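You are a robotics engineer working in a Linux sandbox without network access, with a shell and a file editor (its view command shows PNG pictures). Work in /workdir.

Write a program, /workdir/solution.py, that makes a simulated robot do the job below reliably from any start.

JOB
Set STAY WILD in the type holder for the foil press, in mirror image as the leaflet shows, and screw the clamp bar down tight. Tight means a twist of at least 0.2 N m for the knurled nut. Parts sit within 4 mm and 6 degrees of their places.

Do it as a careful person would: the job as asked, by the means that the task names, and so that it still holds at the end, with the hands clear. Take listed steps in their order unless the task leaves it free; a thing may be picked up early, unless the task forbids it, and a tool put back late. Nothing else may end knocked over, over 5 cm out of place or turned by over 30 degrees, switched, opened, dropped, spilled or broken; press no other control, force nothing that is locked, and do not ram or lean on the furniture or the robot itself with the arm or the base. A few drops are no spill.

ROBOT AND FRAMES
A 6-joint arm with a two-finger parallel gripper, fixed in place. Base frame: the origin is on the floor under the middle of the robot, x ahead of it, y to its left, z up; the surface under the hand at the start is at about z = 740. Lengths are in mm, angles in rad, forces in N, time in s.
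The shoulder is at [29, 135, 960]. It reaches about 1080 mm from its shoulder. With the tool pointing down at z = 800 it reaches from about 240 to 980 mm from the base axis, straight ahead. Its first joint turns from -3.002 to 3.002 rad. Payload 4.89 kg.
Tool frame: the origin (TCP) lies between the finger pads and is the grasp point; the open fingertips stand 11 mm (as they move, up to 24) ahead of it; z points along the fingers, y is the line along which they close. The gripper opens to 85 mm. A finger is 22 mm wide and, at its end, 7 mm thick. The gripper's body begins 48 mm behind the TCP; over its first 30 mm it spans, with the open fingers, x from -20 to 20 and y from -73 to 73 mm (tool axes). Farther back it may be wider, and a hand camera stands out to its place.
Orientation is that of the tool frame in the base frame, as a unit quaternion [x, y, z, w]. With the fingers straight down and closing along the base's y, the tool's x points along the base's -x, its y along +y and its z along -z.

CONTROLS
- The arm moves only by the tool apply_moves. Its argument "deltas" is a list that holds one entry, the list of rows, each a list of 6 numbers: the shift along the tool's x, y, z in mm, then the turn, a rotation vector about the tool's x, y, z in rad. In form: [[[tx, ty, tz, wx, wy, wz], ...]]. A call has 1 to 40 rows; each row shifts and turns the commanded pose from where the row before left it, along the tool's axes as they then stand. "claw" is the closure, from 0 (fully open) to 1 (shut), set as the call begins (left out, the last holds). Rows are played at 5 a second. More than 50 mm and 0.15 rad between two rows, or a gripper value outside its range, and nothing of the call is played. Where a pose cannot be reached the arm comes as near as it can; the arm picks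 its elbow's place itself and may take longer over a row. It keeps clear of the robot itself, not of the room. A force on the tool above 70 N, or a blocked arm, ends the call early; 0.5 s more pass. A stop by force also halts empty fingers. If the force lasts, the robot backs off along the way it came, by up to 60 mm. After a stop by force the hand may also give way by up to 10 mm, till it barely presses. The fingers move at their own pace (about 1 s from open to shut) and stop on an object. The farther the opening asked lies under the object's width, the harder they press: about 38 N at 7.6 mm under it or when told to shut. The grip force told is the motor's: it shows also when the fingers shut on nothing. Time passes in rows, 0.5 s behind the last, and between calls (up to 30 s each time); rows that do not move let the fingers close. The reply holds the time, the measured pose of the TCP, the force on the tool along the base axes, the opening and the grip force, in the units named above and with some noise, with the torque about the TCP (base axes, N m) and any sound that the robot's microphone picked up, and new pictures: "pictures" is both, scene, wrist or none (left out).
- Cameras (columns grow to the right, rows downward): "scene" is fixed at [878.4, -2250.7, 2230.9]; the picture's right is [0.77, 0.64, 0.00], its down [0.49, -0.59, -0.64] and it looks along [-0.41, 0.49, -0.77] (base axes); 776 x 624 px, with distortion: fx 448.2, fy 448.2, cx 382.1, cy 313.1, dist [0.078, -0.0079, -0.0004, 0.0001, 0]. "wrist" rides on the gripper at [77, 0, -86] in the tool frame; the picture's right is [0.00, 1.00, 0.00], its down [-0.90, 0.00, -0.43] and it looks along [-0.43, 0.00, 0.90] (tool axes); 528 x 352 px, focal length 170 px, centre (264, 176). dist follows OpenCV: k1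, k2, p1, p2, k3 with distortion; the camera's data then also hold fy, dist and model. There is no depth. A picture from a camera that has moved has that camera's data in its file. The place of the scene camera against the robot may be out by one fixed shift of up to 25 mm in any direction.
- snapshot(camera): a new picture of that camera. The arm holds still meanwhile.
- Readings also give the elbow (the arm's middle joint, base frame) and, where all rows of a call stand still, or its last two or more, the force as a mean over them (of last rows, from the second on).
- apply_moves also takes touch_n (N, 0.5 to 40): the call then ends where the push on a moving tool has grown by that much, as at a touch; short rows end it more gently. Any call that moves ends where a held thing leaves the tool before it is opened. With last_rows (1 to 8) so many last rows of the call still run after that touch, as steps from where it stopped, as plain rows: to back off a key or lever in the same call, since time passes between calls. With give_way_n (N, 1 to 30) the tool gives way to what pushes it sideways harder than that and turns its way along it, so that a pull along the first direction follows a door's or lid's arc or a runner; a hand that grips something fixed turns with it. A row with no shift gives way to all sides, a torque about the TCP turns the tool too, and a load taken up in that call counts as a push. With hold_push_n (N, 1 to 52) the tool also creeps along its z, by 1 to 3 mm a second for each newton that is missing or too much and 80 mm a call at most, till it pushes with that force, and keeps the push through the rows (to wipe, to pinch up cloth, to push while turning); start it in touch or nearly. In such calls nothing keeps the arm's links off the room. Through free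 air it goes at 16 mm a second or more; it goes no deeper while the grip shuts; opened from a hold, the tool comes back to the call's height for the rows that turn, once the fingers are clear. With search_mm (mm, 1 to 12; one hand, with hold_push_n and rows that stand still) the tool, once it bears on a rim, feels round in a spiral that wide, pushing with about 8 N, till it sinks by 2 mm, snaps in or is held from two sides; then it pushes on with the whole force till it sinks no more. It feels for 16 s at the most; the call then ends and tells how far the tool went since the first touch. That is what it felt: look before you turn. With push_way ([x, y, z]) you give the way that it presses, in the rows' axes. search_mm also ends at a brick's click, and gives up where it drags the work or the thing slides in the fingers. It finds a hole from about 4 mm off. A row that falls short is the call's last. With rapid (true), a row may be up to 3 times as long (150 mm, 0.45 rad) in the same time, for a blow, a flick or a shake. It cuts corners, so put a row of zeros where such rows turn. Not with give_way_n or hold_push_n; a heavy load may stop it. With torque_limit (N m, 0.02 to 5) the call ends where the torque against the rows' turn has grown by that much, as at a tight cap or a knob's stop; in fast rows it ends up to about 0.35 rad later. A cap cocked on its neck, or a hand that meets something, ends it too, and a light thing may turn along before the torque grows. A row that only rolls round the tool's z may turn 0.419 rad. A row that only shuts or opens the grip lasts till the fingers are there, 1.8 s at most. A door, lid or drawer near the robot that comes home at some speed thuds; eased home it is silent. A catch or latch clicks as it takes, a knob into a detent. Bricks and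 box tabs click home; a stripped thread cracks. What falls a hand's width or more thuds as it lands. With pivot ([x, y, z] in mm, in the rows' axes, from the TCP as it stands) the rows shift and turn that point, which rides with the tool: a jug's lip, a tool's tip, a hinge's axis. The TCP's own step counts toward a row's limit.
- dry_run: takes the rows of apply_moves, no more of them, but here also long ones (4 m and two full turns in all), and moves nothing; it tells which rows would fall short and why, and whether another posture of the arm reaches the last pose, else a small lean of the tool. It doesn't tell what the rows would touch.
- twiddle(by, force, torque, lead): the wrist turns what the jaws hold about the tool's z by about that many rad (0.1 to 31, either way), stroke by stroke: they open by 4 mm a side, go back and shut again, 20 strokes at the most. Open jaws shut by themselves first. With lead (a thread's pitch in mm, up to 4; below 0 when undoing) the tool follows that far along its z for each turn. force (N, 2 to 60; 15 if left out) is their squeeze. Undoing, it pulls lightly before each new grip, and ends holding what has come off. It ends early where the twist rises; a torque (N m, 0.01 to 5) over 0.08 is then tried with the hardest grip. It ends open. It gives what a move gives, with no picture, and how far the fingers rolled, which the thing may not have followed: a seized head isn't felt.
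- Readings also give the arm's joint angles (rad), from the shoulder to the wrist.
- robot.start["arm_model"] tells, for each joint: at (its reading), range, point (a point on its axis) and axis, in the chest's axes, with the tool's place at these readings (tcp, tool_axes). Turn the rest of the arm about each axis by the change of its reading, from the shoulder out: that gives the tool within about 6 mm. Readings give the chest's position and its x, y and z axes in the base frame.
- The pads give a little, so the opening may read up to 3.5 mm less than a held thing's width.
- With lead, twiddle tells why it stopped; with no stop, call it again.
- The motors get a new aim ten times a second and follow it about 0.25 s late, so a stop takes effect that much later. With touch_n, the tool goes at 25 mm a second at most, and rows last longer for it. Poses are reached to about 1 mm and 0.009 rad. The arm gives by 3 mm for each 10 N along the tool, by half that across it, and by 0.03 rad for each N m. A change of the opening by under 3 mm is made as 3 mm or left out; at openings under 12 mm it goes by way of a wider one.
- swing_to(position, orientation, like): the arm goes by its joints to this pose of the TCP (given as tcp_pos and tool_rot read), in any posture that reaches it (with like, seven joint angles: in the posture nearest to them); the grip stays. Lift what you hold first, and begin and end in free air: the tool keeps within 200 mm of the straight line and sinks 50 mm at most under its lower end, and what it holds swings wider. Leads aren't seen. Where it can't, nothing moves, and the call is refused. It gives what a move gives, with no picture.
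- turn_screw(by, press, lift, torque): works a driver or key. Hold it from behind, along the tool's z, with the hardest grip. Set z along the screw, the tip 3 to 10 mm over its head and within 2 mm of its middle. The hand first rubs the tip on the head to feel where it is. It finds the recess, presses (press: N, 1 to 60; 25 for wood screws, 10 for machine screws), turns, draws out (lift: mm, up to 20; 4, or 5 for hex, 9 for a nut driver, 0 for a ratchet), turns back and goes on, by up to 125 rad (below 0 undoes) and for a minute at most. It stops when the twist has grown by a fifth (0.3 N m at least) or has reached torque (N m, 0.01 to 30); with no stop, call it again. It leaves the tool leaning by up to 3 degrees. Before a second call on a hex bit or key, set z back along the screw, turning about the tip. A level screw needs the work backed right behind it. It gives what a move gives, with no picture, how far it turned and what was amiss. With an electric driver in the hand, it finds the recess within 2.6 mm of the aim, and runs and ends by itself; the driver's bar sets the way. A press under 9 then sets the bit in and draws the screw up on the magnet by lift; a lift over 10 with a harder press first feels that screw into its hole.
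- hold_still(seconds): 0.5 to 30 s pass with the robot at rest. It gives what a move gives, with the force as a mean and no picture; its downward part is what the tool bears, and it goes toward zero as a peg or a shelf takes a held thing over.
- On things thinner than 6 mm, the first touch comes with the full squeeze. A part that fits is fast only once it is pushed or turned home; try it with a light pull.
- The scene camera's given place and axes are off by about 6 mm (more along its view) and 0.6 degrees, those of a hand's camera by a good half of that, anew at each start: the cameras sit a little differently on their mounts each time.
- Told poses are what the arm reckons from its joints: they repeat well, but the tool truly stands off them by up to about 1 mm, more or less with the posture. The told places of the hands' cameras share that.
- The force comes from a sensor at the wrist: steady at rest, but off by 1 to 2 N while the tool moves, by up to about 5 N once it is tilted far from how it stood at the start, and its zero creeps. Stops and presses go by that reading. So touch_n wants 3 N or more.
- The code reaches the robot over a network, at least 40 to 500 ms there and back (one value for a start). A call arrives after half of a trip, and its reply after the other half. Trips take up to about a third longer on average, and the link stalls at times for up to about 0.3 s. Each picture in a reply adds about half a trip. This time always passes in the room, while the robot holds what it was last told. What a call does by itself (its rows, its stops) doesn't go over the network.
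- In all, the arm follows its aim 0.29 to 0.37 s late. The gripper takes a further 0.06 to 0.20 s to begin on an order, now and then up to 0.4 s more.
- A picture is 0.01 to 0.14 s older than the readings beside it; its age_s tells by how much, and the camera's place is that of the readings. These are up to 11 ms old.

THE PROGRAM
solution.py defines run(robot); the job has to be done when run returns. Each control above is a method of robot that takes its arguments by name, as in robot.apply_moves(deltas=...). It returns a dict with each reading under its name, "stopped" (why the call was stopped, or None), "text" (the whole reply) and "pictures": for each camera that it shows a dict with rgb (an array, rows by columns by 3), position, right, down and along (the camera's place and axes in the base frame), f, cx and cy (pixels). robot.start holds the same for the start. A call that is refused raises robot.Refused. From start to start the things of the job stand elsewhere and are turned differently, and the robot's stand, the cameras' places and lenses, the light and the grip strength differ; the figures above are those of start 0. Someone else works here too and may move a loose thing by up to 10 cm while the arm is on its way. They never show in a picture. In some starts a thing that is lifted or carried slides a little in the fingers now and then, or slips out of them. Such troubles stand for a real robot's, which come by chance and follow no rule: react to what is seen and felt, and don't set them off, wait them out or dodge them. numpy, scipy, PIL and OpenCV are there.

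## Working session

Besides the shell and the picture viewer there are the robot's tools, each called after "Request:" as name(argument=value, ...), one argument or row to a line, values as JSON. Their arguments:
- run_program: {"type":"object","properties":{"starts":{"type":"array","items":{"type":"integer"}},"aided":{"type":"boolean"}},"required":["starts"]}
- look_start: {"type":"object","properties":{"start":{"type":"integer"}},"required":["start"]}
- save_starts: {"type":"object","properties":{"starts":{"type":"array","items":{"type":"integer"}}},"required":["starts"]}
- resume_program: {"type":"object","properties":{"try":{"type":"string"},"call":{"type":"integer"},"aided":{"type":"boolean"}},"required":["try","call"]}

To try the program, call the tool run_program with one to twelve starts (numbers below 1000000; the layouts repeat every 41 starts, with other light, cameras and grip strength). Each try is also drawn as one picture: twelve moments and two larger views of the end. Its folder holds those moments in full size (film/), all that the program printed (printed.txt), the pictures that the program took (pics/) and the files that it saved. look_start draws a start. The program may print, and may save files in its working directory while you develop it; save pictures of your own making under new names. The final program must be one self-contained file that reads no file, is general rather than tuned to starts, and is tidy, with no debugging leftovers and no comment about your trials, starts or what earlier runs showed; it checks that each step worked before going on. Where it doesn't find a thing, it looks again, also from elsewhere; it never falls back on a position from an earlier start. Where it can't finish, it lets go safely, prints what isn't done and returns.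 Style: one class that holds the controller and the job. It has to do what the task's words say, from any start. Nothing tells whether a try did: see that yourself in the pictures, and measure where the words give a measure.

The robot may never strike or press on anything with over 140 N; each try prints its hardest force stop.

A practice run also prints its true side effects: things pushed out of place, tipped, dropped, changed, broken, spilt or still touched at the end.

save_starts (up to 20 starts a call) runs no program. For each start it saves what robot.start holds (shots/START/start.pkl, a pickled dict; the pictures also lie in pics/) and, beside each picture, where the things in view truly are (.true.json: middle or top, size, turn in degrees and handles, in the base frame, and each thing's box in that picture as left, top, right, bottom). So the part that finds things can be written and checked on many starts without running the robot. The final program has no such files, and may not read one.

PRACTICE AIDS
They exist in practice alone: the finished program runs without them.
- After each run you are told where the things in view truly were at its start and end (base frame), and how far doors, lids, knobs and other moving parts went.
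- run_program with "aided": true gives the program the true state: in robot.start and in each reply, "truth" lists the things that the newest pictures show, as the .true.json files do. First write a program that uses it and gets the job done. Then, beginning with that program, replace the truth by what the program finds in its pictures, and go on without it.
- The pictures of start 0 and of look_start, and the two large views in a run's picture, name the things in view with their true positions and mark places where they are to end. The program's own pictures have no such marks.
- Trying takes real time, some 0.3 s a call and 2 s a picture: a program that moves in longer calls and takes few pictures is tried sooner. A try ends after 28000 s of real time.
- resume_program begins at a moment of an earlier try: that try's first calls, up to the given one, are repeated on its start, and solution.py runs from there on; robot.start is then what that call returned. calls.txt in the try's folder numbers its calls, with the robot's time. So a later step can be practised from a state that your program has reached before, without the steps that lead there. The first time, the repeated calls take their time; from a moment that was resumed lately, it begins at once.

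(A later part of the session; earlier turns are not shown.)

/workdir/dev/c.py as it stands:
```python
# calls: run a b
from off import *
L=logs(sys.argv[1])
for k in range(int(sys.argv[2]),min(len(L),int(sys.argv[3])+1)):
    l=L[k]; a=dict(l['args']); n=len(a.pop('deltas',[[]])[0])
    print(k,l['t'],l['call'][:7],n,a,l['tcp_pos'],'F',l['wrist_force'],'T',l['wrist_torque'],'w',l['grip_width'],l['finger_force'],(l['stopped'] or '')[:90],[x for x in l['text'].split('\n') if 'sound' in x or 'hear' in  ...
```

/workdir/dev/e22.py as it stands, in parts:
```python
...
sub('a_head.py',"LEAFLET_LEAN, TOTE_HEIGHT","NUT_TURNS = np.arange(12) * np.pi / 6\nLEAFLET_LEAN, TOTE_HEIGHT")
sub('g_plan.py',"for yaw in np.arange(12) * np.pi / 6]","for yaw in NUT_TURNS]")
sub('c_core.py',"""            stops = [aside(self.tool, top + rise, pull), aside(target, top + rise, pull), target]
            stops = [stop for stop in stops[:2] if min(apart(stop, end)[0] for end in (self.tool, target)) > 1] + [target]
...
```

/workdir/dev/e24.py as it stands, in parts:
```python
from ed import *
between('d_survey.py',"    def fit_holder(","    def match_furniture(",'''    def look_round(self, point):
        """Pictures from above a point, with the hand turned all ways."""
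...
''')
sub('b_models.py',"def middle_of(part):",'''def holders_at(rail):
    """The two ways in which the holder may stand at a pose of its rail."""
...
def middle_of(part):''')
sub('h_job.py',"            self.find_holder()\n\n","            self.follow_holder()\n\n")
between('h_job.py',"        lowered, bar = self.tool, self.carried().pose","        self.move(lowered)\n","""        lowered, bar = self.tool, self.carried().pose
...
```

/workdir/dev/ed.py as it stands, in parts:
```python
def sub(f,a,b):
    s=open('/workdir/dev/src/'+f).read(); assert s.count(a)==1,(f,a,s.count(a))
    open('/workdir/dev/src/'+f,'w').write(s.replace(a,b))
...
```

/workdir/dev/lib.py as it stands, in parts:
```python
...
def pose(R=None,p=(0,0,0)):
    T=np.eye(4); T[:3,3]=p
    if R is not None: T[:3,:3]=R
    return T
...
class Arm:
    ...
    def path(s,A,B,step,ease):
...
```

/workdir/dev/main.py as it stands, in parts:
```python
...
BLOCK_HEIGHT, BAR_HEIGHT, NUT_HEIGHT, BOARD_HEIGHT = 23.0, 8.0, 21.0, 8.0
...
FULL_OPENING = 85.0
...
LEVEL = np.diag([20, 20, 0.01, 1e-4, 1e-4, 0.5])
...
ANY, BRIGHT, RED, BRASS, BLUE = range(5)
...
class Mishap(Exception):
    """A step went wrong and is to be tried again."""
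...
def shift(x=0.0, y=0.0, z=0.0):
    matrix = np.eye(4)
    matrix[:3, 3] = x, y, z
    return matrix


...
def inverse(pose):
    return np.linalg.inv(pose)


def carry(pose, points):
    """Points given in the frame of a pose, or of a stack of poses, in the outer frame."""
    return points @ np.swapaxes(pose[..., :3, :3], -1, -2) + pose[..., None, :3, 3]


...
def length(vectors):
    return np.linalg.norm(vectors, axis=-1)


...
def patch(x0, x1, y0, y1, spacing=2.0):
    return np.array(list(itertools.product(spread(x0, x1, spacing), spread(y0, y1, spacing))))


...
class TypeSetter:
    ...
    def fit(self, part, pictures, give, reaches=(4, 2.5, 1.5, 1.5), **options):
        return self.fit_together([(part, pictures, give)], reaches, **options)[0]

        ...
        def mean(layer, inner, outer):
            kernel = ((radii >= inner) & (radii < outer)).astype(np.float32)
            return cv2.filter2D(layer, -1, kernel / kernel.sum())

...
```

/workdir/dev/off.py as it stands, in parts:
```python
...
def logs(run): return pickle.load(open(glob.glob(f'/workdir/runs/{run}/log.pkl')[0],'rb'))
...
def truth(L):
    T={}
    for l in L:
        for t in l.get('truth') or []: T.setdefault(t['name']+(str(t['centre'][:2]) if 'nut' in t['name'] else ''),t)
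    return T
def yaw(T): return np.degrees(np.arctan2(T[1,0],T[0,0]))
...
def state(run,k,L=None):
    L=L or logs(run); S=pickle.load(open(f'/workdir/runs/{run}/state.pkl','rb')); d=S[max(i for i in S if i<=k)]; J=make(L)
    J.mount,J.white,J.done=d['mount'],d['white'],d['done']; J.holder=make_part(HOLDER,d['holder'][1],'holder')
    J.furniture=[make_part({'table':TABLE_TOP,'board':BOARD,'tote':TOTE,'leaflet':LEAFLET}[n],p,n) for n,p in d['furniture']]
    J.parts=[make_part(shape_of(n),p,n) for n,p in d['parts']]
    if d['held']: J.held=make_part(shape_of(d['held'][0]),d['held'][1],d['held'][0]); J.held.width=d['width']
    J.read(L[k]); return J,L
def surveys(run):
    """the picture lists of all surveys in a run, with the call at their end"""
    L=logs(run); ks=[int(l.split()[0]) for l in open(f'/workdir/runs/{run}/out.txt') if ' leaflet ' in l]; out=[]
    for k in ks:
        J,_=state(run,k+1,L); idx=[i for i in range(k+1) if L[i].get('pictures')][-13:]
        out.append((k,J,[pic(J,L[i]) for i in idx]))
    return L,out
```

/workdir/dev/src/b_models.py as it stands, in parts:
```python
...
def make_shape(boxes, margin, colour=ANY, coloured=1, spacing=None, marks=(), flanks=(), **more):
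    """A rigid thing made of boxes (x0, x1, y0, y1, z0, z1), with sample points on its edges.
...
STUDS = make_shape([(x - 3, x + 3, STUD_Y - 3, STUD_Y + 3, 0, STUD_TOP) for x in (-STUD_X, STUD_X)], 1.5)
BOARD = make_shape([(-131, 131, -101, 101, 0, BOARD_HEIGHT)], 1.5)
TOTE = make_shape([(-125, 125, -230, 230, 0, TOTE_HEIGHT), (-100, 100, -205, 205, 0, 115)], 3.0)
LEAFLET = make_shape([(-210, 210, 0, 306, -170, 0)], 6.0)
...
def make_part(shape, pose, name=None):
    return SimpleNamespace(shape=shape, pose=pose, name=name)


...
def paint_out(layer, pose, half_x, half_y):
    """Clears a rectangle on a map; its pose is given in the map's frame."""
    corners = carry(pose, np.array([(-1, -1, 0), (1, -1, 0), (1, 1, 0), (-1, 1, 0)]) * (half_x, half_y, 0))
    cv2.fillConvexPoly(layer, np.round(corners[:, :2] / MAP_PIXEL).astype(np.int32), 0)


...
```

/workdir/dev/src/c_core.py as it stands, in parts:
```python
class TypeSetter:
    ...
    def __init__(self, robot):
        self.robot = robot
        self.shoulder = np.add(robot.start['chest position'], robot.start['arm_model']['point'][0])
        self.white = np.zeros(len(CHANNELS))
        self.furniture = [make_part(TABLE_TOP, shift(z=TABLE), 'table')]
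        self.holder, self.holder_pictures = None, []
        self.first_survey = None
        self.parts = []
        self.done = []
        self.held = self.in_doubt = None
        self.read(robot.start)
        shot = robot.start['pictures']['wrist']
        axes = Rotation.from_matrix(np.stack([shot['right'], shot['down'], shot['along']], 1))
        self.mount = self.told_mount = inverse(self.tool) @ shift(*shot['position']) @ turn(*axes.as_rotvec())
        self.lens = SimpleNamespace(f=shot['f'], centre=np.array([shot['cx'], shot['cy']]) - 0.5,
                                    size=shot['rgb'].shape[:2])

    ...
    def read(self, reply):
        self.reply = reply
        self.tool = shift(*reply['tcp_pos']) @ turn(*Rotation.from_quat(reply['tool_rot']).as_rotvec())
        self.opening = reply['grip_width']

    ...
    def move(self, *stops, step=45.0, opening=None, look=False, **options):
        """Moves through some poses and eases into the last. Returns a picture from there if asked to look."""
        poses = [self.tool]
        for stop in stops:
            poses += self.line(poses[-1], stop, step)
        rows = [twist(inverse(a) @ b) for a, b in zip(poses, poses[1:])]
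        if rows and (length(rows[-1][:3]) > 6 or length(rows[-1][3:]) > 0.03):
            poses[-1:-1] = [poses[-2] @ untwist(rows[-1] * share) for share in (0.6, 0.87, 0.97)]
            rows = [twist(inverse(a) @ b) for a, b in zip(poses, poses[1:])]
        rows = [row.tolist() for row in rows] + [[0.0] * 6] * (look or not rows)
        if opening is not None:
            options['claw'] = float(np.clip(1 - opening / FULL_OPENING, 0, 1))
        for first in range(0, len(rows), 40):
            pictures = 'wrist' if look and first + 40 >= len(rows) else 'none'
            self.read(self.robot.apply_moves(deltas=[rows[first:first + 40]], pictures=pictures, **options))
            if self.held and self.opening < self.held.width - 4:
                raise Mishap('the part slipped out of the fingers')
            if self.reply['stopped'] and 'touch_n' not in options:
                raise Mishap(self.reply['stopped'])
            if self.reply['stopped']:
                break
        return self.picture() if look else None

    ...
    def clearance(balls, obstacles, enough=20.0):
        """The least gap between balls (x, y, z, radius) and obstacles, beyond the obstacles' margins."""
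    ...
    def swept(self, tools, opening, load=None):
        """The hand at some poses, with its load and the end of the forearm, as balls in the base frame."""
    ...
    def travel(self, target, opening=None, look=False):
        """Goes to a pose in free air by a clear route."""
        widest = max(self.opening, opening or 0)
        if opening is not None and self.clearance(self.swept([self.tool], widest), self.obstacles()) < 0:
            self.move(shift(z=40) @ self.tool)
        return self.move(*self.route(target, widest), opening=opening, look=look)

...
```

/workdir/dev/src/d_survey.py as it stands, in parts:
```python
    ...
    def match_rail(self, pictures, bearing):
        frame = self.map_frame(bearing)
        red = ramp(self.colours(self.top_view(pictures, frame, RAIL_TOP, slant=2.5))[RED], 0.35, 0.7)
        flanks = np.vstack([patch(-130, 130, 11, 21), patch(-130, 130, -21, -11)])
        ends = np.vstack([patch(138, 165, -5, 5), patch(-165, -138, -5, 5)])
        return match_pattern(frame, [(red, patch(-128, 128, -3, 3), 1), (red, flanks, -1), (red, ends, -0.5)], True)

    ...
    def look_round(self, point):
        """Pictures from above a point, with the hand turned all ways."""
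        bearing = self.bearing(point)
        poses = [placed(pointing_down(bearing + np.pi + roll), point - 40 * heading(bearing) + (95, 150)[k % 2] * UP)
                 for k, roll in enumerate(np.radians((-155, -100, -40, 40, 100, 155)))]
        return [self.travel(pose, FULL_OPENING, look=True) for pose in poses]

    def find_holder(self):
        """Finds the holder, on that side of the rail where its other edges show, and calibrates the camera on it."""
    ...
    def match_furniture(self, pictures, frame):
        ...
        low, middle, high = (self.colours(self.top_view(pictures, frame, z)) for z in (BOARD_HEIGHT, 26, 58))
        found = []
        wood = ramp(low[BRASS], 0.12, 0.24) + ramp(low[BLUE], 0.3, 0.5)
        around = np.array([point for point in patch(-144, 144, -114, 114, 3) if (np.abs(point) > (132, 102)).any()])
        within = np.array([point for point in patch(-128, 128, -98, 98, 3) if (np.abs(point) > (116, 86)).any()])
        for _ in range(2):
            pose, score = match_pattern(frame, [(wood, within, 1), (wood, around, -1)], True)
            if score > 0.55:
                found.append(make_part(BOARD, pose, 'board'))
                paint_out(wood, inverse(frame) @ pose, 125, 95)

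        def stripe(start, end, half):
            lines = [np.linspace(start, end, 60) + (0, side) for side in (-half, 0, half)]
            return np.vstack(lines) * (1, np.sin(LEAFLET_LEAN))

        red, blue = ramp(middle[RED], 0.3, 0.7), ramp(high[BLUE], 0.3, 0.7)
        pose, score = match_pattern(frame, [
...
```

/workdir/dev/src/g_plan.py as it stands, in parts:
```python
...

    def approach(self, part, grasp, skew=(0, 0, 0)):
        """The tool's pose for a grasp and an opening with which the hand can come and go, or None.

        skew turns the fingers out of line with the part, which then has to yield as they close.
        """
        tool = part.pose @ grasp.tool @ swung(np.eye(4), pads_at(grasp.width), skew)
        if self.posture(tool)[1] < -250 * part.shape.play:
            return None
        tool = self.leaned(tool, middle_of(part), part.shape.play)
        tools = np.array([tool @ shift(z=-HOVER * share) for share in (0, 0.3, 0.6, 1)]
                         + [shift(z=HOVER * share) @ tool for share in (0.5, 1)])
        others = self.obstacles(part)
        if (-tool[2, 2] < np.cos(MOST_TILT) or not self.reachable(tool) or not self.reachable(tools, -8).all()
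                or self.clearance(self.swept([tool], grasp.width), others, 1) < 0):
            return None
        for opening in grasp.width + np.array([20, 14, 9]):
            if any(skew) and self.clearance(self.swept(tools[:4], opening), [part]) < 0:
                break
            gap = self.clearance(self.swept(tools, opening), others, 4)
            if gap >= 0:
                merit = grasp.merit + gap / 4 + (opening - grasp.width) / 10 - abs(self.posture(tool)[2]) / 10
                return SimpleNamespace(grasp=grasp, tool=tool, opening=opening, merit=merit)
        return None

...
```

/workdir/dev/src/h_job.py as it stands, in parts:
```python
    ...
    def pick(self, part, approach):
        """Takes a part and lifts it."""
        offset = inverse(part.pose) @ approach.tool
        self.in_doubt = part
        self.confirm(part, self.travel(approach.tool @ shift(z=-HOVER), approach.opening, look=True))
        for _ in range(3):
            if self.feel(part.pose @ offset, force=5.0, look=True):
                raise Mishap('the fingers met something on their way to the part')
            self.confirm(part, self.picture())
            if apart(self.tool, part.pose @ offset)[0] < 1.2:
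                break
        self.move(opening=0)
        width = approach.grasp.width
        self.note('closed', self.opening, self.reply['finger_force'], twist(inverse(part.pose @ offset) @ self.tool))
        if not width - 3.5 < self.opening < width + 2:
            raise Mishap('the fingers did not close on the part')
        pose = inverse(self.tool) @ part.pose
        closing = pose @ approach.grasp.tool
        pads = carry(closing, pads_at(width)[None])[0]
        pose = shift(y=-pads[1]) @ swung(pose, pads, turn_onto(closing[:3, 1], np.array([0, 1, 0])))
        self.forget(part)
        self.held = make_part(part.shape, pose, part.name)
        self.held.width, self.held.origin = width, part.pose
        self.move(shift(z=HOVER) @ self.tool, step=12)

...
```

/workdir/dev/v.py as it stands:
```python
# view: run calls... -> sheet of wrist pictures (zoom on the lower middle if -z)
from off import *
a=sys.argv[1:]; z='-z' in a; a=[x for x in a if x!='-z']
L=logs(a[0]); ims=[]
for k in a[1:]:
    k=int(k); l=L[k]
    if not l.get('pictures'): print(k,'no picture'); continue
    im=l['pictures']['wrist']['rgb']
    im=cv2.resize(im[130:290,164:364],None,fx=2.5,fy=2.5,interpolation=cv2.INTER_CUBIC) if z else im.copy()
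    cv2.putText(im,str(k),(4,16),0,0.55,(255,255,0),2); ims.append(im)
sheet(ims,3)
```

```bash
cd /workdir; for s in 65 61 43 46 52 57; do echo == $s; grep -E "INJECT|follow|ERR|thread|bar seat" runs/018_start$s/out.txt | cut -c1-150; done; echo; grep -B8 -A3 "met something" runs/018_start{43,57}/out.txt | grep -v stands | cut -c16-230
```

```text
== 65
  93  285.2 INJECT Y 37.23 [37.22 -0.62  0.   -0.   -0.    0.26]
 111  338.9 follow 1.0 0.85 919 [37.33 -0.78 -0.    0.   -0.    0.26]
 118  365.6 follow 1.0 0.86 967 [37.14 -0.49 -0.    0.   -0.    0.26]
 118  365.6 ERR [-0.05  0.14 -0.    0.   -0.    0.  ]
 201  610.2 INJECT D 33.2 [-0.06 33.2  -0.   -0.   -0.    0.08]
 218  658.4 follow 1.0 0.76 777 [-0.03 33.3  -0.    0.    0.    0.08]
 225  685.2 follow 1.0 0.79 915 [ 0.02 33.16 -0.    0.   -0.    0.08]
 225  685.2 ERR [ 0.07 -0.05 -0.    0.   -0.    0.  ]
 239  727.3 INJECT bar 1.53 1.58
 242  732.3 thread 0 [-0.1  -0.37 -5.61 -0.46  0.31  7.21] True [-0.49  0.18 -5.85]
 246  737.1 thread 1 [-0.07  0.07 -5.25 -0.1  -1.27 -1.86] True [-0.12 -1.01 -2.99]
 253  752.6 bar seat [-1.08 -0.88  1.04  0.   -0.01  0.  ]
 267  788.9 INJECT second nut 85.51 [ 58.09 -62.75   0.    -0.     0.    -0.03]
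 284  838.0 follow 0.78 0.33 43 [  79.85 -172.11    0.     -0.      0.      0.33]
 291  864.5 follow 0.97 0.58 915 [ 57.94 -62.25   0.    -0.     0.    -0.03]
 298  891.3 follow 1.0 0.82 828 [ 58.08 -62.31  -0.    -0.    -0.    -0.03]
 298  891.3 ERR [-0.02  0.44 -0.   -0.   -0.    0.  ]
== 61
  93  376.4 INJECT A 39.61 [-33.27  21.51   0.    -0.    -0.     0.04]
 111  433.8 follow 1.0 0.79 886 [-33.46  21.63  -0.     0.     0.     0.04]
 118  460.7 follow 1.0 0.77 847 [-33.46  21.54  -0.     0.     0.     0.04]
 118  460.7 ERR [-0.19  0.04 -0.    0.    0.    0.  ]
 211  719.1 INJECT D 57.93 [-43.31 -38.46   0.     0.     0.    -0.05]
 228  771.9 follow 0.98 0.83 474 [-43.48 -38.23  -0.    -0.     0.    -0.05]
 235  798.5 follow 1.0 0.73 708 [-43.5  -38.55  -0.     0.     0.    -0.05]
 235  798.5 ERR [-0.18 -0.1  -0.    0.    0.   -0.  ]
 250  839.3 INJECT bar -1.8 -1.26
 253  844.2 thread 0 [-0.11 -0.25 -4.17 -0.42  0.55  7.5 ] False [ 0.37  5.49 -5.78]
 257  849.9 thread 0 [ 0.3   1.59 -3.31  0.07  2.42  6.73] False [ 0.63  8.3  -5.42]
 261  855.5 thread 0 [-1.76 -0.56 -3.8  -2.07  0.89  7.99] False [-1.25  5.59 -4.69]
 265  860.9 thread 0 [-0.31 -2.2  -4.01 -0.56 -2.11  6.58] False [ 0.78  4.08 -5.1 ]
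 269  866.1 thread 0 [ 1.69 -0.   -1.95  1.51  0.44  6.94] True [ 2.8   1.82 -3.08]
 272  869.2 thread 1 [ 1.75  1.13 -5.26  1.56  0.16  4.06] False [1.56 0.16 4.06]
 275  872.0 thread 1 [ 0.7   0.8  -4.39  0.54  1.66  3.96] False [0.54 1.66 3.96]
 278  875.1 thread 1 [ 0.74  0.95 -4.18  0.57 -1.94  3.95] False [ 0.57 -1.94  3.95]
 281  878.0 thread 1 [ 0.83  1.59 -4.21  0.69  3.31  3.57] False [0.69 3.31 3.57]
 284  881.1 thread 1 [ 2.05  0.51 -5.52  1.81 -3.22  4.14] False [ 1.81 -3.22  4.14]
 318  968.4 thread 0 [ 1.44 -0.04 -5.58  1.04 -0.24  7.74] True [ 0.36  0.81 -6.25]
 322  973.1 thread 1 [ 1.67  0.84 -6.04  1.67  0.1  -4.83] True [ 1.51  0.45 -4.83]
 329  987.6 bar seat [ 1.2  -1.    2.51 -0.   -0.01  0.  ]
 343 1025.1 INJECT second nut 31.85 [ 0.57 31.84 -0.   -0.    0.    0.07]
 360 1079.1 follow 1.0 0.7 883 [ 0.81 31.86 -0.    0.   -0.    0.07]
 367 1106.0 follow 1.0 0.72 691 [ 0.68 31.87 -0.    0.   -0.    0.07]
 367 1106.0 ERR [ 0.11  0.02 -0.    0.   -0.    0.  ]
== 43
  87  293.2 INJECT Y 49.38 [-46.63 -16.24  -0.    -0.     0.     0.29]
 133  433.8 follow 1.0 0.81 810 [-46.84 -16.11  -0.     0.    -0.     0.29]
 140  460.5 follow 1.0 0.8 847 [-46.69 -15.86   0.     0.    -0.     0.29]
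 140  460.5 ERR [ 0.06  0.38  0.    0.   -0.    0.  ]
 257  803.1 INJECT D 65.49 [-51.08  40.99  -0.     0.     0.     0.01]
 384 1207.1 follow 0.97 0.46 869 [-48.86  44.78  -0.     0.     0.    -0.04]
 391 1234.1 follow 1.0 0.49 773 [-48.72  43.54  -0.     0.    -0.    -0.04]
 398 1261.1 follow 1.0 0.49 761 [-48.93  43.56  -0.     0.    -0.    -0.04]
== 46
 130  423.9 INJECT A 15.11 [11.83  9.4   0.   -0.   -0.    0.3 ]
 147  475.4 follow 1.0 0.84 798 [11.99  9.34 -0.    0.    0.    0.3 ]
 147  475.4 ERR [ 0.13 -0.1  -0.    0.    0.    0.  ]
 247  762.0 INJECT D 68.62 [57.96 36.72 -0.   -0.   -0.   -0.16]
 264  808.2 follow 0.96 0.65 940 [58.16 36.76  0.   -0.    0.   -0.16]
 271  835.7 follow 0.99 0.72 746 [57.79 36.95 -0.   -0.   -0.   -0.16]
 271  835.7 ERR [-0.21  0.2  -0.   -0.   -0.    0.  ]
 285  875.8 INJECT bar 1.97 0.97
 288  881.2 thread 0 [-0.44 -1.01 -6.65 -0.85 -0.29  6.96] True [-0.49  0.64 -6.05]
 292  886.2 thread 1 [-0.49  0.53 -6.02 -0.49  0.35 -5.45] True [-0.55  0.39 -5.2 ]
 299  901.6 bar seat [-1.41 -0.27  0.35  0.    0.    0.  ]
 313  935.9 INJECT second nut 37.34 [ 10.5  -35.83   0.     0.     0.    -0.03]
 331  996.4 follow 0.99 0.74 833 [ 10.65 -35.66  -0.     0.     0.    -0.03]
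 338 1024.0 follow 0.99 0.67 718 [ 10.6  -35.49  -0.    -0.     0.    -0.02]
 338 1024.0 ERR [ 0.1   0.34 -0.   -0.    0.    0.  ]
== 52
  94  320.2 INJECT Y 85.91 [-71.58 -47.5   -0.    -0.    -0.    -0.02]
 111  373.0 follow 1.0 0.8 836 [-71.83 -47.76  -0.    -0.    -0.    -0.02]
 118  401.3 follow 1.0 0.79 846 [-71.59 -47.56  -0.    -0.    -0.    -0.02]
 118  401.3 ERR [-0.01 -0.06 -0.   -0.   -0.    0.  ]
 197  625.0 INJECT D 77.81 [-76.44 -14.55  -0.     0.     0.    -0.27]
 214  674.6 follow 0.97 0.77 800 [-76.69 -14.37  -0.    -0.     0.    -0.28]
 221  703.0 follow 0.99 0.7 766 [-76.31 -14.33  -0.     0.     0.    -0.27]
 221  703.0 ERR [ 0.06  0.25 -0.    0.    0.   -0.  ]
 236  748.5 INJECT bar -1.0 -1.96
 239  754.5 thread 0 [-0.51 -0.42 -3.19 -0.79 -0.2   7.94] False [ 0.15  5.27 -5.16]
 243  760.3 thread 0 [ 1.05  1.62 -3.06  0.81  2.19  7.31] True [ 0.97  2.46 -2.56]
 247  766.0 thread 1 [ 0.9   2.46 -5.61  0.88  0.08 -5.61] True [ 1.02  1.17 -6.16]
 254  783.4 bar seat [ 1.    1.4   3.06 -0.   -0.01 -0.  ]
 269  824.9 INJECT second nut 44.15 [-38.08 -22.33  -0.    -0.    -0.    -0.23]
 286  879.7 follow 0.99 0.73 804 [-38.23 -22.8   -0.     0.     0.    -0.23]
 293  908.3 follow 0.99 0.69 753 [-38.15 -22.6   -0.     0.     0.    -0.24]
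 293  908.3 ERR [-0.   -0.27 -0.   -0.    0.   -0.  ]
== 57
 100  365.4 INJECT W 32.75 [-31.8    7.82   0.    -0.    -0.    -0.18]
 118  425.7 follow 1.0 0.85 892 [-32.12   7.8   -0.     0.     0.    -0.17]
 125  455.4 follow 1.0 0.87 884 [-31.99   7.86  -0.     0.     0.    -0.17]
 125  455.4 ERR [-0.19  0.   -0.    0.    0.    0.  ]
 208  730.6 INJECT D 71.6 [ 34.11 -62.95   0.    -0.     0.    -0.1 ]
 226  790.2 follow 0.81 0.32 60 [  23.49 -231.26    0.     -0.     -0.      0.57]
 233  820.3 follow 0.84 0.65 750 [ 34.46 -62.43   0.    -0.    -0.    -0.1 ]
 240  849.8 follow 1.0 0.84 817 [ 34.32 -62.94  -0.    -0.    -0.    -0.1 ]
 240  849.8 ERR [ 0.21  0.04 -0.   -0.   -0.   -0.  ]
 255  897.5 INJECT bar -1.93 -1.05
 258  903.6 thread 0 [ 0.12  0.67 -4.72 -0.16  0.04  6.62] False [ 0.61  4.44 -5.89]
 262  910.4 thread 0 [-0.23  1.39 -5.71 -0.58  2.73  6.75] False [ 1.37  7.15 -6.1 ]
 266  917.7 thread 0 [-2.28 -0.07 -4.56 -2.53 -0.89  6.16] False [-2.11  4.51 -5.62]
 270  924.5 thread 0 [ 0.08 -2.94 -4.86 -0.2  -1.51  6.3 ] False [ 0.67  4.7  -6.25]
 274  931.6 thread 0 [ 2.21  0.88 -5.54  1.83  0.28  7.58] True [ 2.11  2.49 -6.63]
 278  937.8 thread 1 [ 2.64  0.86 -4.35  2.62  0.29 -2.04] False [ 2.11  2.86 -3.19]
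 282  943.9 thread 1 [ 2.54  0.41 -5.    2.54  1.55 -6.2 ] True [ 2.3   3.09 -5.94]
 289  961.8 bar seat [ 1.79  1.22  0.59  0.    0.   -0.  ]
 303 1003.9 INJECT second nut 67.67 [46.49 49.18 -0.    0.    0.   -0.21]
 320 1060.2 follow 0.99 0.68 735 [46.48 49.4  -0.    0.   -0.   -0.21]
 327 1090.1 follow 1.0 0.83 793 [46.38 49.22 -0.    0.    0.   -0.21]
 327 1090.1 ERR [-0.11  0.02 -0.    0.    0.   -0.  ]

3/out.txt- 286  888.9 block 5 [623.83 500.74 752.  ]
3/out.txt- 286  888.9 block 3 [666.55 510.69 752.  ]
3/out.txt- 287  891.9 block 5 [666.55 510.69 752.  ]
3/out.txt- 287  891.9 block 3 [707.68 519.44 773.28] D:-4/170
3/out.txt- 288  895.5 block 5 [707.68 519.44 773.28] D:-4/169
3/out.txt- 288  895.5 stock nut[850 362 759]/0 nut[928 241 760]/0 bar[936 362 759]/0 D[518 569 750]/90
3/out.txt- 288  895.5 detour D skew 0 -1.22 48 28 60.0 1.0
3/out.txt- 290  909.0 confirm D 0.53 0.45 97 [ 0.04  1.96 -1.01 -0.04  0.   -0.  ]
3/out.txt: 291  911.9 MISHAP D the fingers met something on their way to the part [520.9 541.9 768.4]
3/out.txt- 306  954.8 leaflet 0.63
3/out.txt- 306  954.8 tote 0.74
3/out.txt- 315  981.7 recal 0 [686.04 476.71 739.28] 0.0 [-0.15  0.21  0.08 -0.02 -0.01 -0.01]

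3/out.txt- 318  994.9 block 5 [625.42 498.72 752.  ]
3/out.txt- 318  994.9 block 3 [666.93 510.24 752.  ]
3/out.txt- 319 1000.9 block 5 [666.93 510.24 752.  ]
3/out.txt- 319 1000.9 block 3 [706.85 520.55 752.  ] D:-9/0
3/out.txt- 319 1000.9 block 5 [706.85 520.55 752.  ] D:-5/159
3/out.txt- 319 1000.9 stock nut[850 362 759]/0 nut[928 241 760]/0 bar[936 362 759]/0 D[518 570 750]/90
3/out.txt- 319 1000.9 detour D skew 0 -1.24 48 28 60.0 1.0
3/out.txt- 320 1013.6 confirm D 0.57 0.44 97 [ 0.04  2.86 -1.43 -0.01  0.   -0.  ]
3/out.txt: 321 1016.4 MISHAP D the fingers met something on their way to the part [520.6 541.9 768.4]
3/out.txt- 336 1059.8 leaflet 0.64
3/out.txt- 336 1059.8 tote 0.74
3/out.txt- 345 1086.8 recal 0 [686.07 476.6  739.28] 0.0 [-0.07  0.09  0.03 -0.01 -0.   -0.  ]

7/out.txt- 142  509.7 down [-4.02 -0.39  0.19] [-0.2, 0.3, 0.9]
7/out.txt- 143  512.0 packed [-0.18 -0.35  0.09] True
7/out.txt- 145  516.0 placed I 0.64 0.62 82 [ 0.18 -0.05  0.09  0.   -0.   -0.01]
7/out.txt- 145  516.0 detour L skew 0 0.9 37 23 0.0 0.0
7/out.txt- 146  522.1 confirm L 0.83 0.0 59 [-0.03  0.4  -0.1   0.01 -0.    0.  ]
7/out.txt: 147  525.5 MISHAP L the fingers met something on their way to the part [363.6 785.  769.4]
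7/out.txt- 162  571.0 leaflet 0.66
7/out.txt- 162  571.0 tote 0.79
7/out.txt- 165  585.4 block 3 [354.42 776.7  752.  ] L:15/90 D:-6/90
```

```bash
cd /workdir/dev; python c.py 018_start57 145 149 | cut -c1-250; python v.py 018_start57 -z 146 147 149; sed -n '/^ 16[2-9]/p;/^ 17[0-9]/p' ../runs/018_start57/out.txt | grep -v stands | cut -c1-200; python - <<'EOF'
from off import *
L=logs('018_start57')
for k in (0,146,147,149,165):
    for t in L[k].get('truth') or []:
        if 'letter l' in t['name'] or 'type board' in t['name']: print(k,t['name'],t['centre'],t.get('turn'),t.get('size'))
EOF
```

```text
145 516.0 apply_m 8 {'pictures': 'wrist'} [483.7, 462.7, 828.0] F [-0.1, -0.1, -0.3] T [0.03, -0.03, 0.01] w 34.4 0.0  []
146 522.1 apply_m 12 {'pictures': 'wrist', 'claw': 0.5647058823529412} [362.2, 785.7, 807.5] F [-0.1, -0.2, 0.4] T [0.03, -0.03, 0.03] w 37.4 0.0  []
147 525.5 apply_m 11 {'pictures': 'wrist', 'touch_n': 5.0} [363.6, 785.0, 769.4] F [-0.1, 0.1, 1.4] T [0.02, -0.02, 0.03] w 37.4 0.2 stopped in row 11: the force on the tool changed by as much as was asked; the commanded po []
148 526.9 apply_m 1 {} [363.6, 785.0, 769.5] F [-0.5, 0.0, 0.9] T [0.01, -0.08, 0.04] w 37.4 0.0  []
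149 529.7 apply_m 9 {'pictures': 'wrist'} [363.3, 785.0, 809.5] F [-0.5, 0.5, -0.3] T [-0.06, -0.09, 0.02] w 37.4 0.2  []
 162  571.0 leaflet 0.66
 162  571.0 tote 0.79
 165  585.4 block 3 [354.42 776.7  752.  ] L:15/90 D:-6/90
 167  591.2 block 5 [354.42 776.7  752.  ] L:16/90 D:1/90
 167  591.2 stock D[221 586 756]/16 nut[744 250 761]/0 nut[698 182 760]/0 bar[728 345 760]/0 L[363 783 748]/90
 167  591.2 detour L skew 0 0.32 32 23 0.0 0.0
 168  602.2 confirm L 0.79 0.0 48 [-0.01  0.27 -0.06  0.01 -0.   -0.  ]
 169  605.8 confirm L 0.77 0.0 44 [-0.   -0.33  0.01  0.01  0.    0.  ]
 170  607.7 closed 23.3 22.4 [ 0.14  0.36 -0.48  0.    0.01  0.01]
 171  610.2 put down True [300.51 650.74 756.5 ] 0.4
 172  613.7 hold L [0.78 0.78 0.78] 28 slid [ 0.3  -0.1   0.24  0.    0.   -0.  ]
 174  619.1 touched down [-0.12 -0.33 -0.22]
 179  633.4 block 3 [306.74 658.4  756.27] L:26/90 D:5/90
 179  633.4 detour L skew 0 -2.11 48 28 45.0 1.0
0 letter l type block [365.0, 782.0, 748.0] None [17.0, 36.0, 23.0]
0 type board [243.0, 729.0, 744.0] None [260.0, 200.0, 8.0]
146 letter l type block [365.0, 782.0, 748.0] None [17.0, 36.0, 23.0]
146 type board [243.0, 730.0, 744.0] None [260.0, 200.0, 8.0]
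147 letter l type block [365.0, 782.0, 748.0] None [17.0, 36.0, 23.0]
147 type board [243.0, 730.0, 744.0] None [260.0, 200.0, 8.0]
149 letter l type block [365.0, 782.0, 748.0] None [17.0, 36.0, 23.0]
149 type board [243.0, 730.0, 744.0] None [260.0, 200.0, 8.0]
165 letter l type block [365.0, 782.0, 748.0] None [17.0, 36.0, 23.0]
165 type board [243.0, 730.0, 744.0] None [260.0, 200.0, 8.0]
```

View /workdir/dev/m.png

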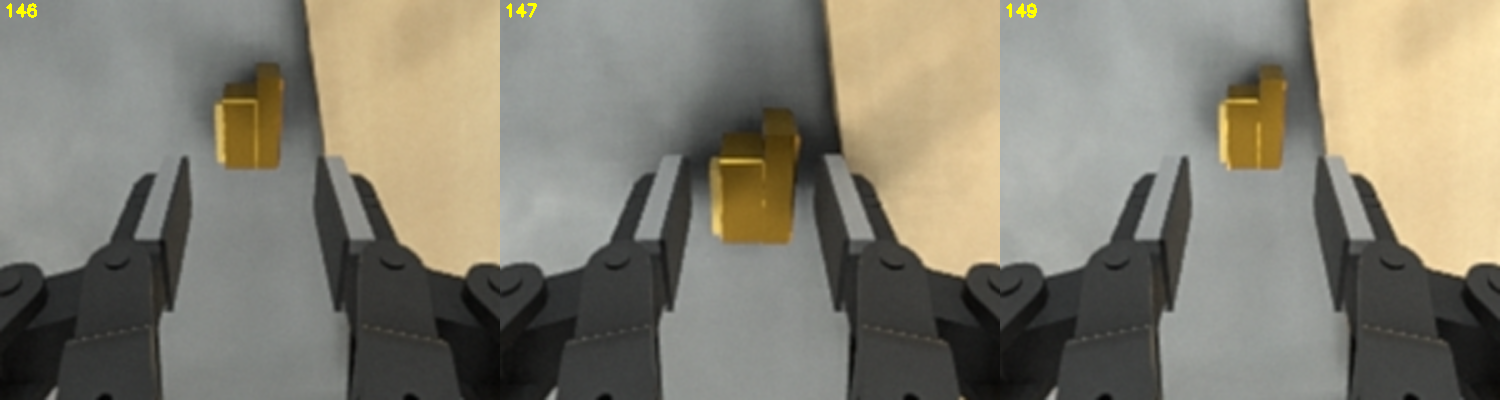

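```bash
cd /workdir/dev; cat > t55.py <<'EOF'
from off import *
for run in sorted(glob.glob('/workdir/runs/01[78]_*')):
    run=run.split('/')[-1]; L=logs(run); T=truth(L)
    k=[int(l.split()[0]) for l in open(f'/workdir/runs/{run}/out.txt') if ' stock ' in l][0]
    J,_=state(run,k+1,L); o=[]
    for n in ('type board','clamp bar board','type holder'):
        if n not in T: continue
        t=T[n]; c=np.array(t['centre']); a=[v for kk,v in t.items() if 'turn' in kk or 'yaw' in kk][0]
        b=min([p for p in J.furniture if p.shape is BOARD]+[J.holder],key=lambda p:length(p.pose[:2,3]-c[:2]))
        o.append(f"{n[:7]} {(b.pose[:2,3]-c[:2]).round(1)} {((yaw(b.pose)-a+90)%180-90):.1f}")
    print(run,o)
print(t)
EOF
python t55.py
```

```text
017_start21 ['type bo [0.2 0.1] 0.3', 'clamp b [-2.4 -2.4] -0.8', 'type ho [-0.2 -0.3] -0.4']
017_start22 ['type bo [-0.7 -2.6] 0.1', 'clamp b [-1.9 -2. ] -1.0', 'type ho [-0.7 -1.6] 0.1']
017_start24 ['type bo [-3.6  1.3] -0.1', 'clamp b [-1.6  1.2] 0.6', 'type ho [-0.9  1.5] -0.4']
017_start25 ['type bo [-0.9 -0.9] 0.1', 'clamp b [-1.6 -0.8] -0.9', 'type ho [-0.2 -0.2] 0.2']
017_start26 ['type bo [ 0.9 -1.8] -0.2', 'clamp b [-1.3 -2.6] -1.4', 'type ho [ 0.3 -0. ] 0.1']
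017_start28 ['type bo [ 0.3 -2.8] 0.1', 'clamp b [-2.  -2.8] 0.0', 'type ho [ 0.7 -0.6] -0.4']
017_start29 ['type bo [-1.9 -1.2] 0.4', 'clamp b [-0.5 -0.7] -0.0', 'type ho [-0.2  0.2] -0.4']
017_start44 ['type bo [ 1.7 -0.9] -0.7', 'clamp b [ 0.5 -1.2] 0.2', 'type ho [ 0.7 -0.2] -0.5']
017_start45 ['type bo [ 0.3 -0.5] -0.0', 'clamp b [-2.  -3.7] 0.0', 'type ho [-0.2  0.1] -0.2']
017_start49 ['type bo [ 1.1 -1.9] 0.5', 'clamp b [-1.5 -2.3] 0.2', 'type ho [1.  0.4] 0.1']
017_start59 ['type bo [-0.5 -1.8] 0.6', 'clamp b [ 0.5 -0.5] 0.7', 'type ho [-0.1 -0.1] -0.2']
017_start64 ['type bo [ 0.9 -2.6] -0.2', 'clamp b [-1.3 -4. ] -0.3', 'type ho [ 0.  -0.9] -0.1']
018_start43 ['type bo [-1.4 -2.9] -0.0', 'clamp b [-0.8 -2.4] -0.1', 'type ho [ 0.1 -0.1] 0.1']
018_start46 ['type bo [-1.2 -1.6] -0.4', 'clamp b [-0.7 -0.9] -0.2', 'type ho [-0.6  1.2] -0.4']
018_start52 ['type bo [-0.4 -1.8] 0.2', 'clamp b [-2.  -3.7] -0.1', 'type ho [0.2 0.2] -0.3']
018_start57 ['type bo [-1.  -1.2] 0.2', 'clamp b [-3.4 -2. ] -0.6', 'type ho [-0.3 -0.1] 0.4']
018_start61 ['type bo [-1.2 -1.8] -0.5', 'clamp b [-2.1 -3.8] -0.0', 'type ho [ 0.1 -0.8] -0.5']
018_start65 ['type bo [-2.1 -0.5] 0.2', 'clamp b [-1.1 -1.4] 0.1', 'type ho [-0.1  0.2] -0.5']
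{'name': 'type holder', 'centre': [660.0, 508.0, 761.0], 'size': [260.0, 70.0, 43.0], 'yaw': 121.0, 'tilt': 0, 'foot_top_z': [740.0, 783.0]}
```

```bash
cd /workdir/dev; cat > t56.py <<'EOF'
from off import *
B2=make_shape([(-130,130,-100,100,0,8)],2.0,BRASS,1,12.0)
E=[]
for run in sorted(glob.glob('/workdir/runs/01[78]_*')+glob.glob('/workdir/runs/014_start20')):
    run=run.split('/')[-1]; L,S=surveys(run); T=truth(L); k,J,P=S[0]; o=[]
    k=[int(l.split()[0]) for l in open(f'/workdir/runs/{run}/out.txt') if ' stock ' in l][0]
    J2,_=state(run,k+1,L); bias=J2.holder.pose[:2,3]-T['type holder']['centre'][:2]
    for n in ('type board','clamp bar board'):
        if n not in T: continue
        t=T[n]; c=np.array(t['centre']); a=t['yaw']
        b=min([p for p in J.furniture if p.shape is BOARD],key=lambda p:length(p.pose[:2,3]-c[:2]))
        f=J.fit(make_part(B2,b.pose,'board'),P,LEVEL,(3,2,1.5))
        o.append(f"{(b.pose[:2,3]-c[:2]).round(1)}->{(f.pose[:2,3]-c[:2]).round(1)} {((yaw(b.pose)-a+90)%180-90):.1f}->{((yaw(f.pose)-a+90)%180-90):.1f} s{f.support:.2f}")
        E.append((length(b.pose[:2,3]-c[:2]),length(f.pose[:2,3]-c[:2])))
    print(run,o)
print(np.mean(E,0),np.max(E,0))
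EOF
time python t56.py
```

```text
014_start20 ['[-1.  -0.3]->[-0.9  0.2] -0.1->-0.0 s0.60', '[-2.1 -3.6]->[1.1 0.2] -0.2->-0.1 s0.48']
017_start21 ['[0.2 0.1]->[0.8 0.8] 0.3->-0.1 s0.58', '[-2.4 -2.4]->[-0.6 -0.2] -0.8->-0.9 s0.44']
017_start22 ['[-0.7 -2.6]->[-0.2 -1.1] 0.1->-0.5 s0.38', '[-1.9 -2. ]->[-2.3 -2.8] -1.0->-1.2 s0.35']
017_start24 ['[-3.6  1.3]->[-2.2  1.8] -0.1->0.0 s0.64', '[-1.6  1.2]->[-0.8  2.2] 0.6->0.3 s0.45']
017_start25 ['[-0.9 -0.9]->[-0.6  0.4] 0.1->-0.0 s0.73', '[-1.6 -0.8]->[1.  0.7] -0.9->-0.6 s0.50']
017_start26 ['[ 0.9 -1.8]->[0.2 0.1] -0.2->0.1 s0.63', '[-1.3 -2.6]->[0.6 0.1] -1.4->-0.4 s0.60']
017_start28 ['[ 0.3 -2.8]->[ 1.2 -0.7] 0.1->-0.1 s0.65', '[-2.  -2.8]->[ 0.2 -0.5] 0.0->-0.0 s0.48']
017_start29 ['[-1.9 -1.2]->[-0.7  0.9] 0.4->0.5 s0.73', '[-0.5 -0.7]->[1.  0.5] -0.0->0.2 s0.53']
017_start44 ['[ 1.7 -0.9]->[3.2 0.9] -0.7->-0.5 s0.57', '[ 0.5 -1.2]->[ 1.7 -0.1] 0.2->-0.0 s0.44']
017_start45 ['[ 0.3 -0.5]->[0.8 0.2] -0.0->0.0 s0.65', '[-2.  -3.7]->[ 1.  -0.4] 0.0->-0.1 s0.59']
017_start49 ['[ 1.1 -1.9]->[ 0.9 -0.2] 0.5->0.3 s0.59', '[-1.5 -2.3]->[ 0.6 -0.7] 0.2->0.5 s0.45']
017_start59 ['[-0.5 -1.8]->[0.5 0.6] 0.6->0.3 s0.59', '[ 0.5 -0.5]->[0.6 1.2] 0.7->0.6 s0.42']
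017_start64 ['[ 0.9 -2.6]->[ 1.5 -0.8] -0.2->-0.5 s0.59', '[-1.3 -4. ]->[-0.4 -3.1] -0.3->-0.8 s0.38']
018_start43 ['[-1.4 -2.9]->[ 0.8 -0.1] -0.0->-0.3 s0.60', '[-0.8 -2.4]->[ 0.9 -1.3] -0.1->-0.0 s0.46']
018_start46 ['[-1.2 -1.6]->[0.3 1. ] -0.4->-0.2 s0.71', '[-0.7 -0.9]->[0.2 0.5] -0.2->0.0 s0.51']
018_start52 ['[-0.4 -1.8]->[-0.2 -0.3] 0.2->0.3 s0.55', '[-2.  -3.7]->[-0.4 -0.9] -0.1->0.2 s0.58']
018_start57 ['[-1.  -1.2]->[-0.7  0.6] 0.2->0.5 s0.74', '[-3.4 -2. ]->[-0.3 -0.3] -0.6->0.1 s0.59']
018_start61 ['[-1.2 -1.8]->[ 0.2 -0.2] -0.5->-0.4 s0.54', '[-2.1 -3.8]->[-0.6 -0.8] -0.0->-0.2 s0.42']
018_start65 ['[-2.1 -0.5]->[-0.3  1.4] 0.2->0.1 s0.64', '[-1.1 -1.4]->[0.6 0.5] 0.1->0.3 s0.48']
[2.38 1.22] [4.36 3.63]
real	0m3.151s
user	0m2.598s
sys	0m0.713s
```

```bash
cd /workdir/dev; cat > e25.py <<'EOF'
from ed import *
sub('b_models.py',"BOARD = make_shape([(-131, 131, -101, 101, 0, BOARD_HEIGHT)], 1.5)","BOARD = make_shape([(-131, 131, -101, 101, 0, BOARD_HEIGHT)], 1.5, BRASS, 1, 12.0)")
sub('d_survey.py',"found.append(make_part(BOARD, pose, 'board'))","found.append(self.fit(make_part(BOARD, pose, 'board'), pictures, LEVEL, (3, 2, 1.5)))")
sub('d_survey.py',"""        flanks = np.vstack([patch(-130, 130, 11, 21)""","""        for part in self.furniture:
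            if part.shape is LEAFLET:
                paint_out(red, inverse(frame) @ part.pose @ shift(y=400), 260, 400)
        flanks = np.vstack([patch(-130, 130, 11, 21)""")
sub('d_survey.py',"""        return [self.travel(pose, FULL_OPENING, look=True) for pose in poses]
""","""        return [self.travel(pose, FULL_OPENING, look=True) for pose in poses
                if self.clearance(self.swept([pose], FULL_OPENING), self.furniture) > 0]
""")
sub('c_core.py',"        self.done = []\n","        self.done = []\n        self.bumps = []\n")
sub('g_plan.py',"""        for opening in grasp.width + np.array([20, 14, 9]):
""","""        for opening in grasp.width + np.array([20, 14, 9])[self.bumps_at(tool):]:
""")
sub('g_plan.py',"    def approach(self,",'''    def bumps_at(self, tool):
        """How often the fingers have met something on their way to about this pose."""
        return sum(length((tool - other)[:3] @ (0, 0, 20, 1)) < 10 and abs(tool[:3, 1] @ other[:3, 1]) > 0.98
                   for other in self.bumps)

    def approach(self,''')
sub('h_job.py',"""                raise Mishap('the fingers met something""","""                self.bumps.append(part.pose @ offset)
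                raise Mishap('the fingers met something""")
EOF
python e25.py; python final.py; cat > t57.py <<'EOF'
from off import *
for run in sorted(glob.glob('/workdir/runs/01[45678]_*')):
    if not os.path.exists(run+'/state.pkl'): continue
    run=run.split('/')[-1]; lines=open(f'/workdir/runs/{run}/out.txt').read().split('\n'); L=None
    for i,l in enumerate(lines):
        if 'slipped out' in l:
            L=L or logs(run); k=int(l.split()[0]); name=l.split()[3]
            J,_=state(run,k,L); prev=[x for x in lines[:i] if x.split()[2] not in('stands','holder')][-1].split()
            rel=carry(inverse(J.holder.pose),J.tool[None,:3,3])[0]
            nxt=next((x for x in lines[i:] if ' stock ' in x),'')
            key='nut' if name in('first','second') else name
            f=[w for w in nxt.replace('[ ','[').split('/') ]
            import re
            m=re.findall(re.escape(key)+r'\[\s*(-?\d+)\s+(-?\d+)\s+(\d+)\]/(\d+)',nxt)
            print(run,k,name,'after',prev[2],k-int(prev[0]),'rel',rel.round(),'->',[(carry(inverse(J.holder.pose),np.array([[*map(float,x[:3])]]))[0].round().tolist(),x[3]) for x in m], L[k]['stopped'] and L[k]['stopped'][:18])
EOF
python t57.py
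```

```text
unused __init__
1701 lines
014_start15 51 S after closed 2 rel [ 40. -63.  88.] -> [([0.0, -112.0, 17.0], '0')] stopped in row 6: 
014_start15 210 first after closed 2 rel [ 93. 102.  92.] -> [] stopped in row 7: 
014_start18 77 S after closed 2 rel [101. -79.  87.] -> [([106.0, -66.0, 10.0], '90')] stopped in row 15:
014_start18 122 T after closed 1 rel [-238.  336.   82.] -> [([-237.0, 336.0, 18.0], '0')] stopped in row 6: 
014_start18 175 * after closed 1 rel [219. -48.  67.] -> [([202.0, -64.0, 13.0], '90')] stopped in row 5: 
014_start18 198 * after closed 1 rel [219. -46.  67.] -> [([209.0, -55.0, 13.0], '90')] stopped in row 6: 
014_start18 286 D after closed 2 rel [ 88. -93.  86.] -> [([162.0, -129.0, 19.0], '0')] stopped in row 4: 
014_start18 318 bar after closed 1 rel [-269.  163.   81.] -> [([-268.0, 164.0, 20.0], '1')] stopped in row 7: 
014_start3 61 S after closed 1 rel [ -13. -183.   76.] -> [([3.0, -190.0, 19.0], '90')] stopped in row 5: 
014_start3 144 * after closed 2 rel [  46. -164.   88.] -> [([62.0, -213.0, 20.0], '0')] stopped in row 11:
014_start3 230 bar after closed 1 rel [-166.  261.   81.] -> [([-169.0, 260.0, 21.0], '4')] stopped in row 7: 
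014_start4 262 first after closed 2 rel [ -8. -17.  90.] -> [([-94.0, -107.0, 11.0], '32')] stopped in row 6: 
015_start1 133 L after closed 2 rel [-117.  -90.   81.] -> [([-133.0, -145.0, 16.0], '23')] stopped in row 10:
015_start1 156 L after closed 1 rel [-126. -134.   78.] -> [([-150.0, -133.0, 11.0], '0')] stopped in row 6: 
015_start1 508 bar after closed 1 rel [ -9. 314.  78.] -> [([-8.0, 314.0, 19.0], '0')] stopped in row 5: 
015_start1 532 bar after closed 1 rel [ -8. 313.  78.] -> [([-8.0, 314.0, 19.0], '1')] stopped in row 5: 
015_start7 123 * after closed 3 rel [ 16. -80.  99.] -> [([-30.0, -139.0, 14.0], '84')] stopped in row 7: 
016_start12 61 S after closed 1 rel [-191. -150.   83.] -> [([-185.0, -149.0, 19.0], '0')] stopped in row 7: 
016_start12 240 I after closed 1 rel [198. 217.  82.] -> [([193.0, 215.0, 19.0], '0')] stopped in row 5: 
016_start12 329 L after closed 2 rel [-89. -22.  89.] -> [([-153.0, -56.0, 11.0], '0')] stopped in row 6: 
016_start17 205 D after closed 2 rel [ -41. -110.   87.] -> [([-33.0, -126.0, 10.0], '0')] stopped in row 5: 
016_start17 305 first after closed 2 rel [ 15. 197.  87.] -> [([-14.0, 248.0, 20.0], '0')] stopped in row 6: 
016_start19 50 S after closed 1 rel [-285.  209.   74.] -> [([-314.0, 229.0, 10.0], '90')] stopped in row 6: 
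016_start19 233 Y after put 1 rel [-293.   -9.   78.] -> [([-386.0, 19.0, 19.0], '0')] stopped in row 4: 
016_start7 213 * after closed 1 rel [  42. -190.   83.] -> [([43.0, -192.0, 19.0], '0')] stopped in row 7: 
017_start28 91 Y after closed 2 rel [ 49. 251.  84.] -> [([68.0, 299.0, 19.0], '0')] stopped in row 8: 
017_start28 176 D after closed 1 rel [152. 329.  82.] -> [([155.0, 330.0, 19.0], '0')] stopped in row 6: 
017_start64 172 D after closed 2 rel [-183.   33.   85.] -> [([-235.0, 26.0, 19.0], '90')] stopped in row 7: 
017_start64 270 second after closed 1 rel [234.  58.  79.] -> [([234.0, 59.0, 20.0], '0')] stopped in row 6: 
018_start43 88 Y after INJECT 1 rel [-50.  71.  89.] -> [([-123.0, 153.0, 19.0], '0')] stopped in row 5: 
018_start43 198 L after closed 2 rel [-106.   90.   87.] -> [([-98.0, 68.0, 12.0], '180')] stopped in row 14:
018_start43 258 D after INJECT 1 rel [-110.  126.   85.] -> [([-139.0, 131.0, 11.0], '90')] stopped in row 7: 
018_start46 224 D after closed 1 rel [-225.   85.   81.] -> [([-226.0, 87.0, 19.0], '0')] stopped in row 6: 
```

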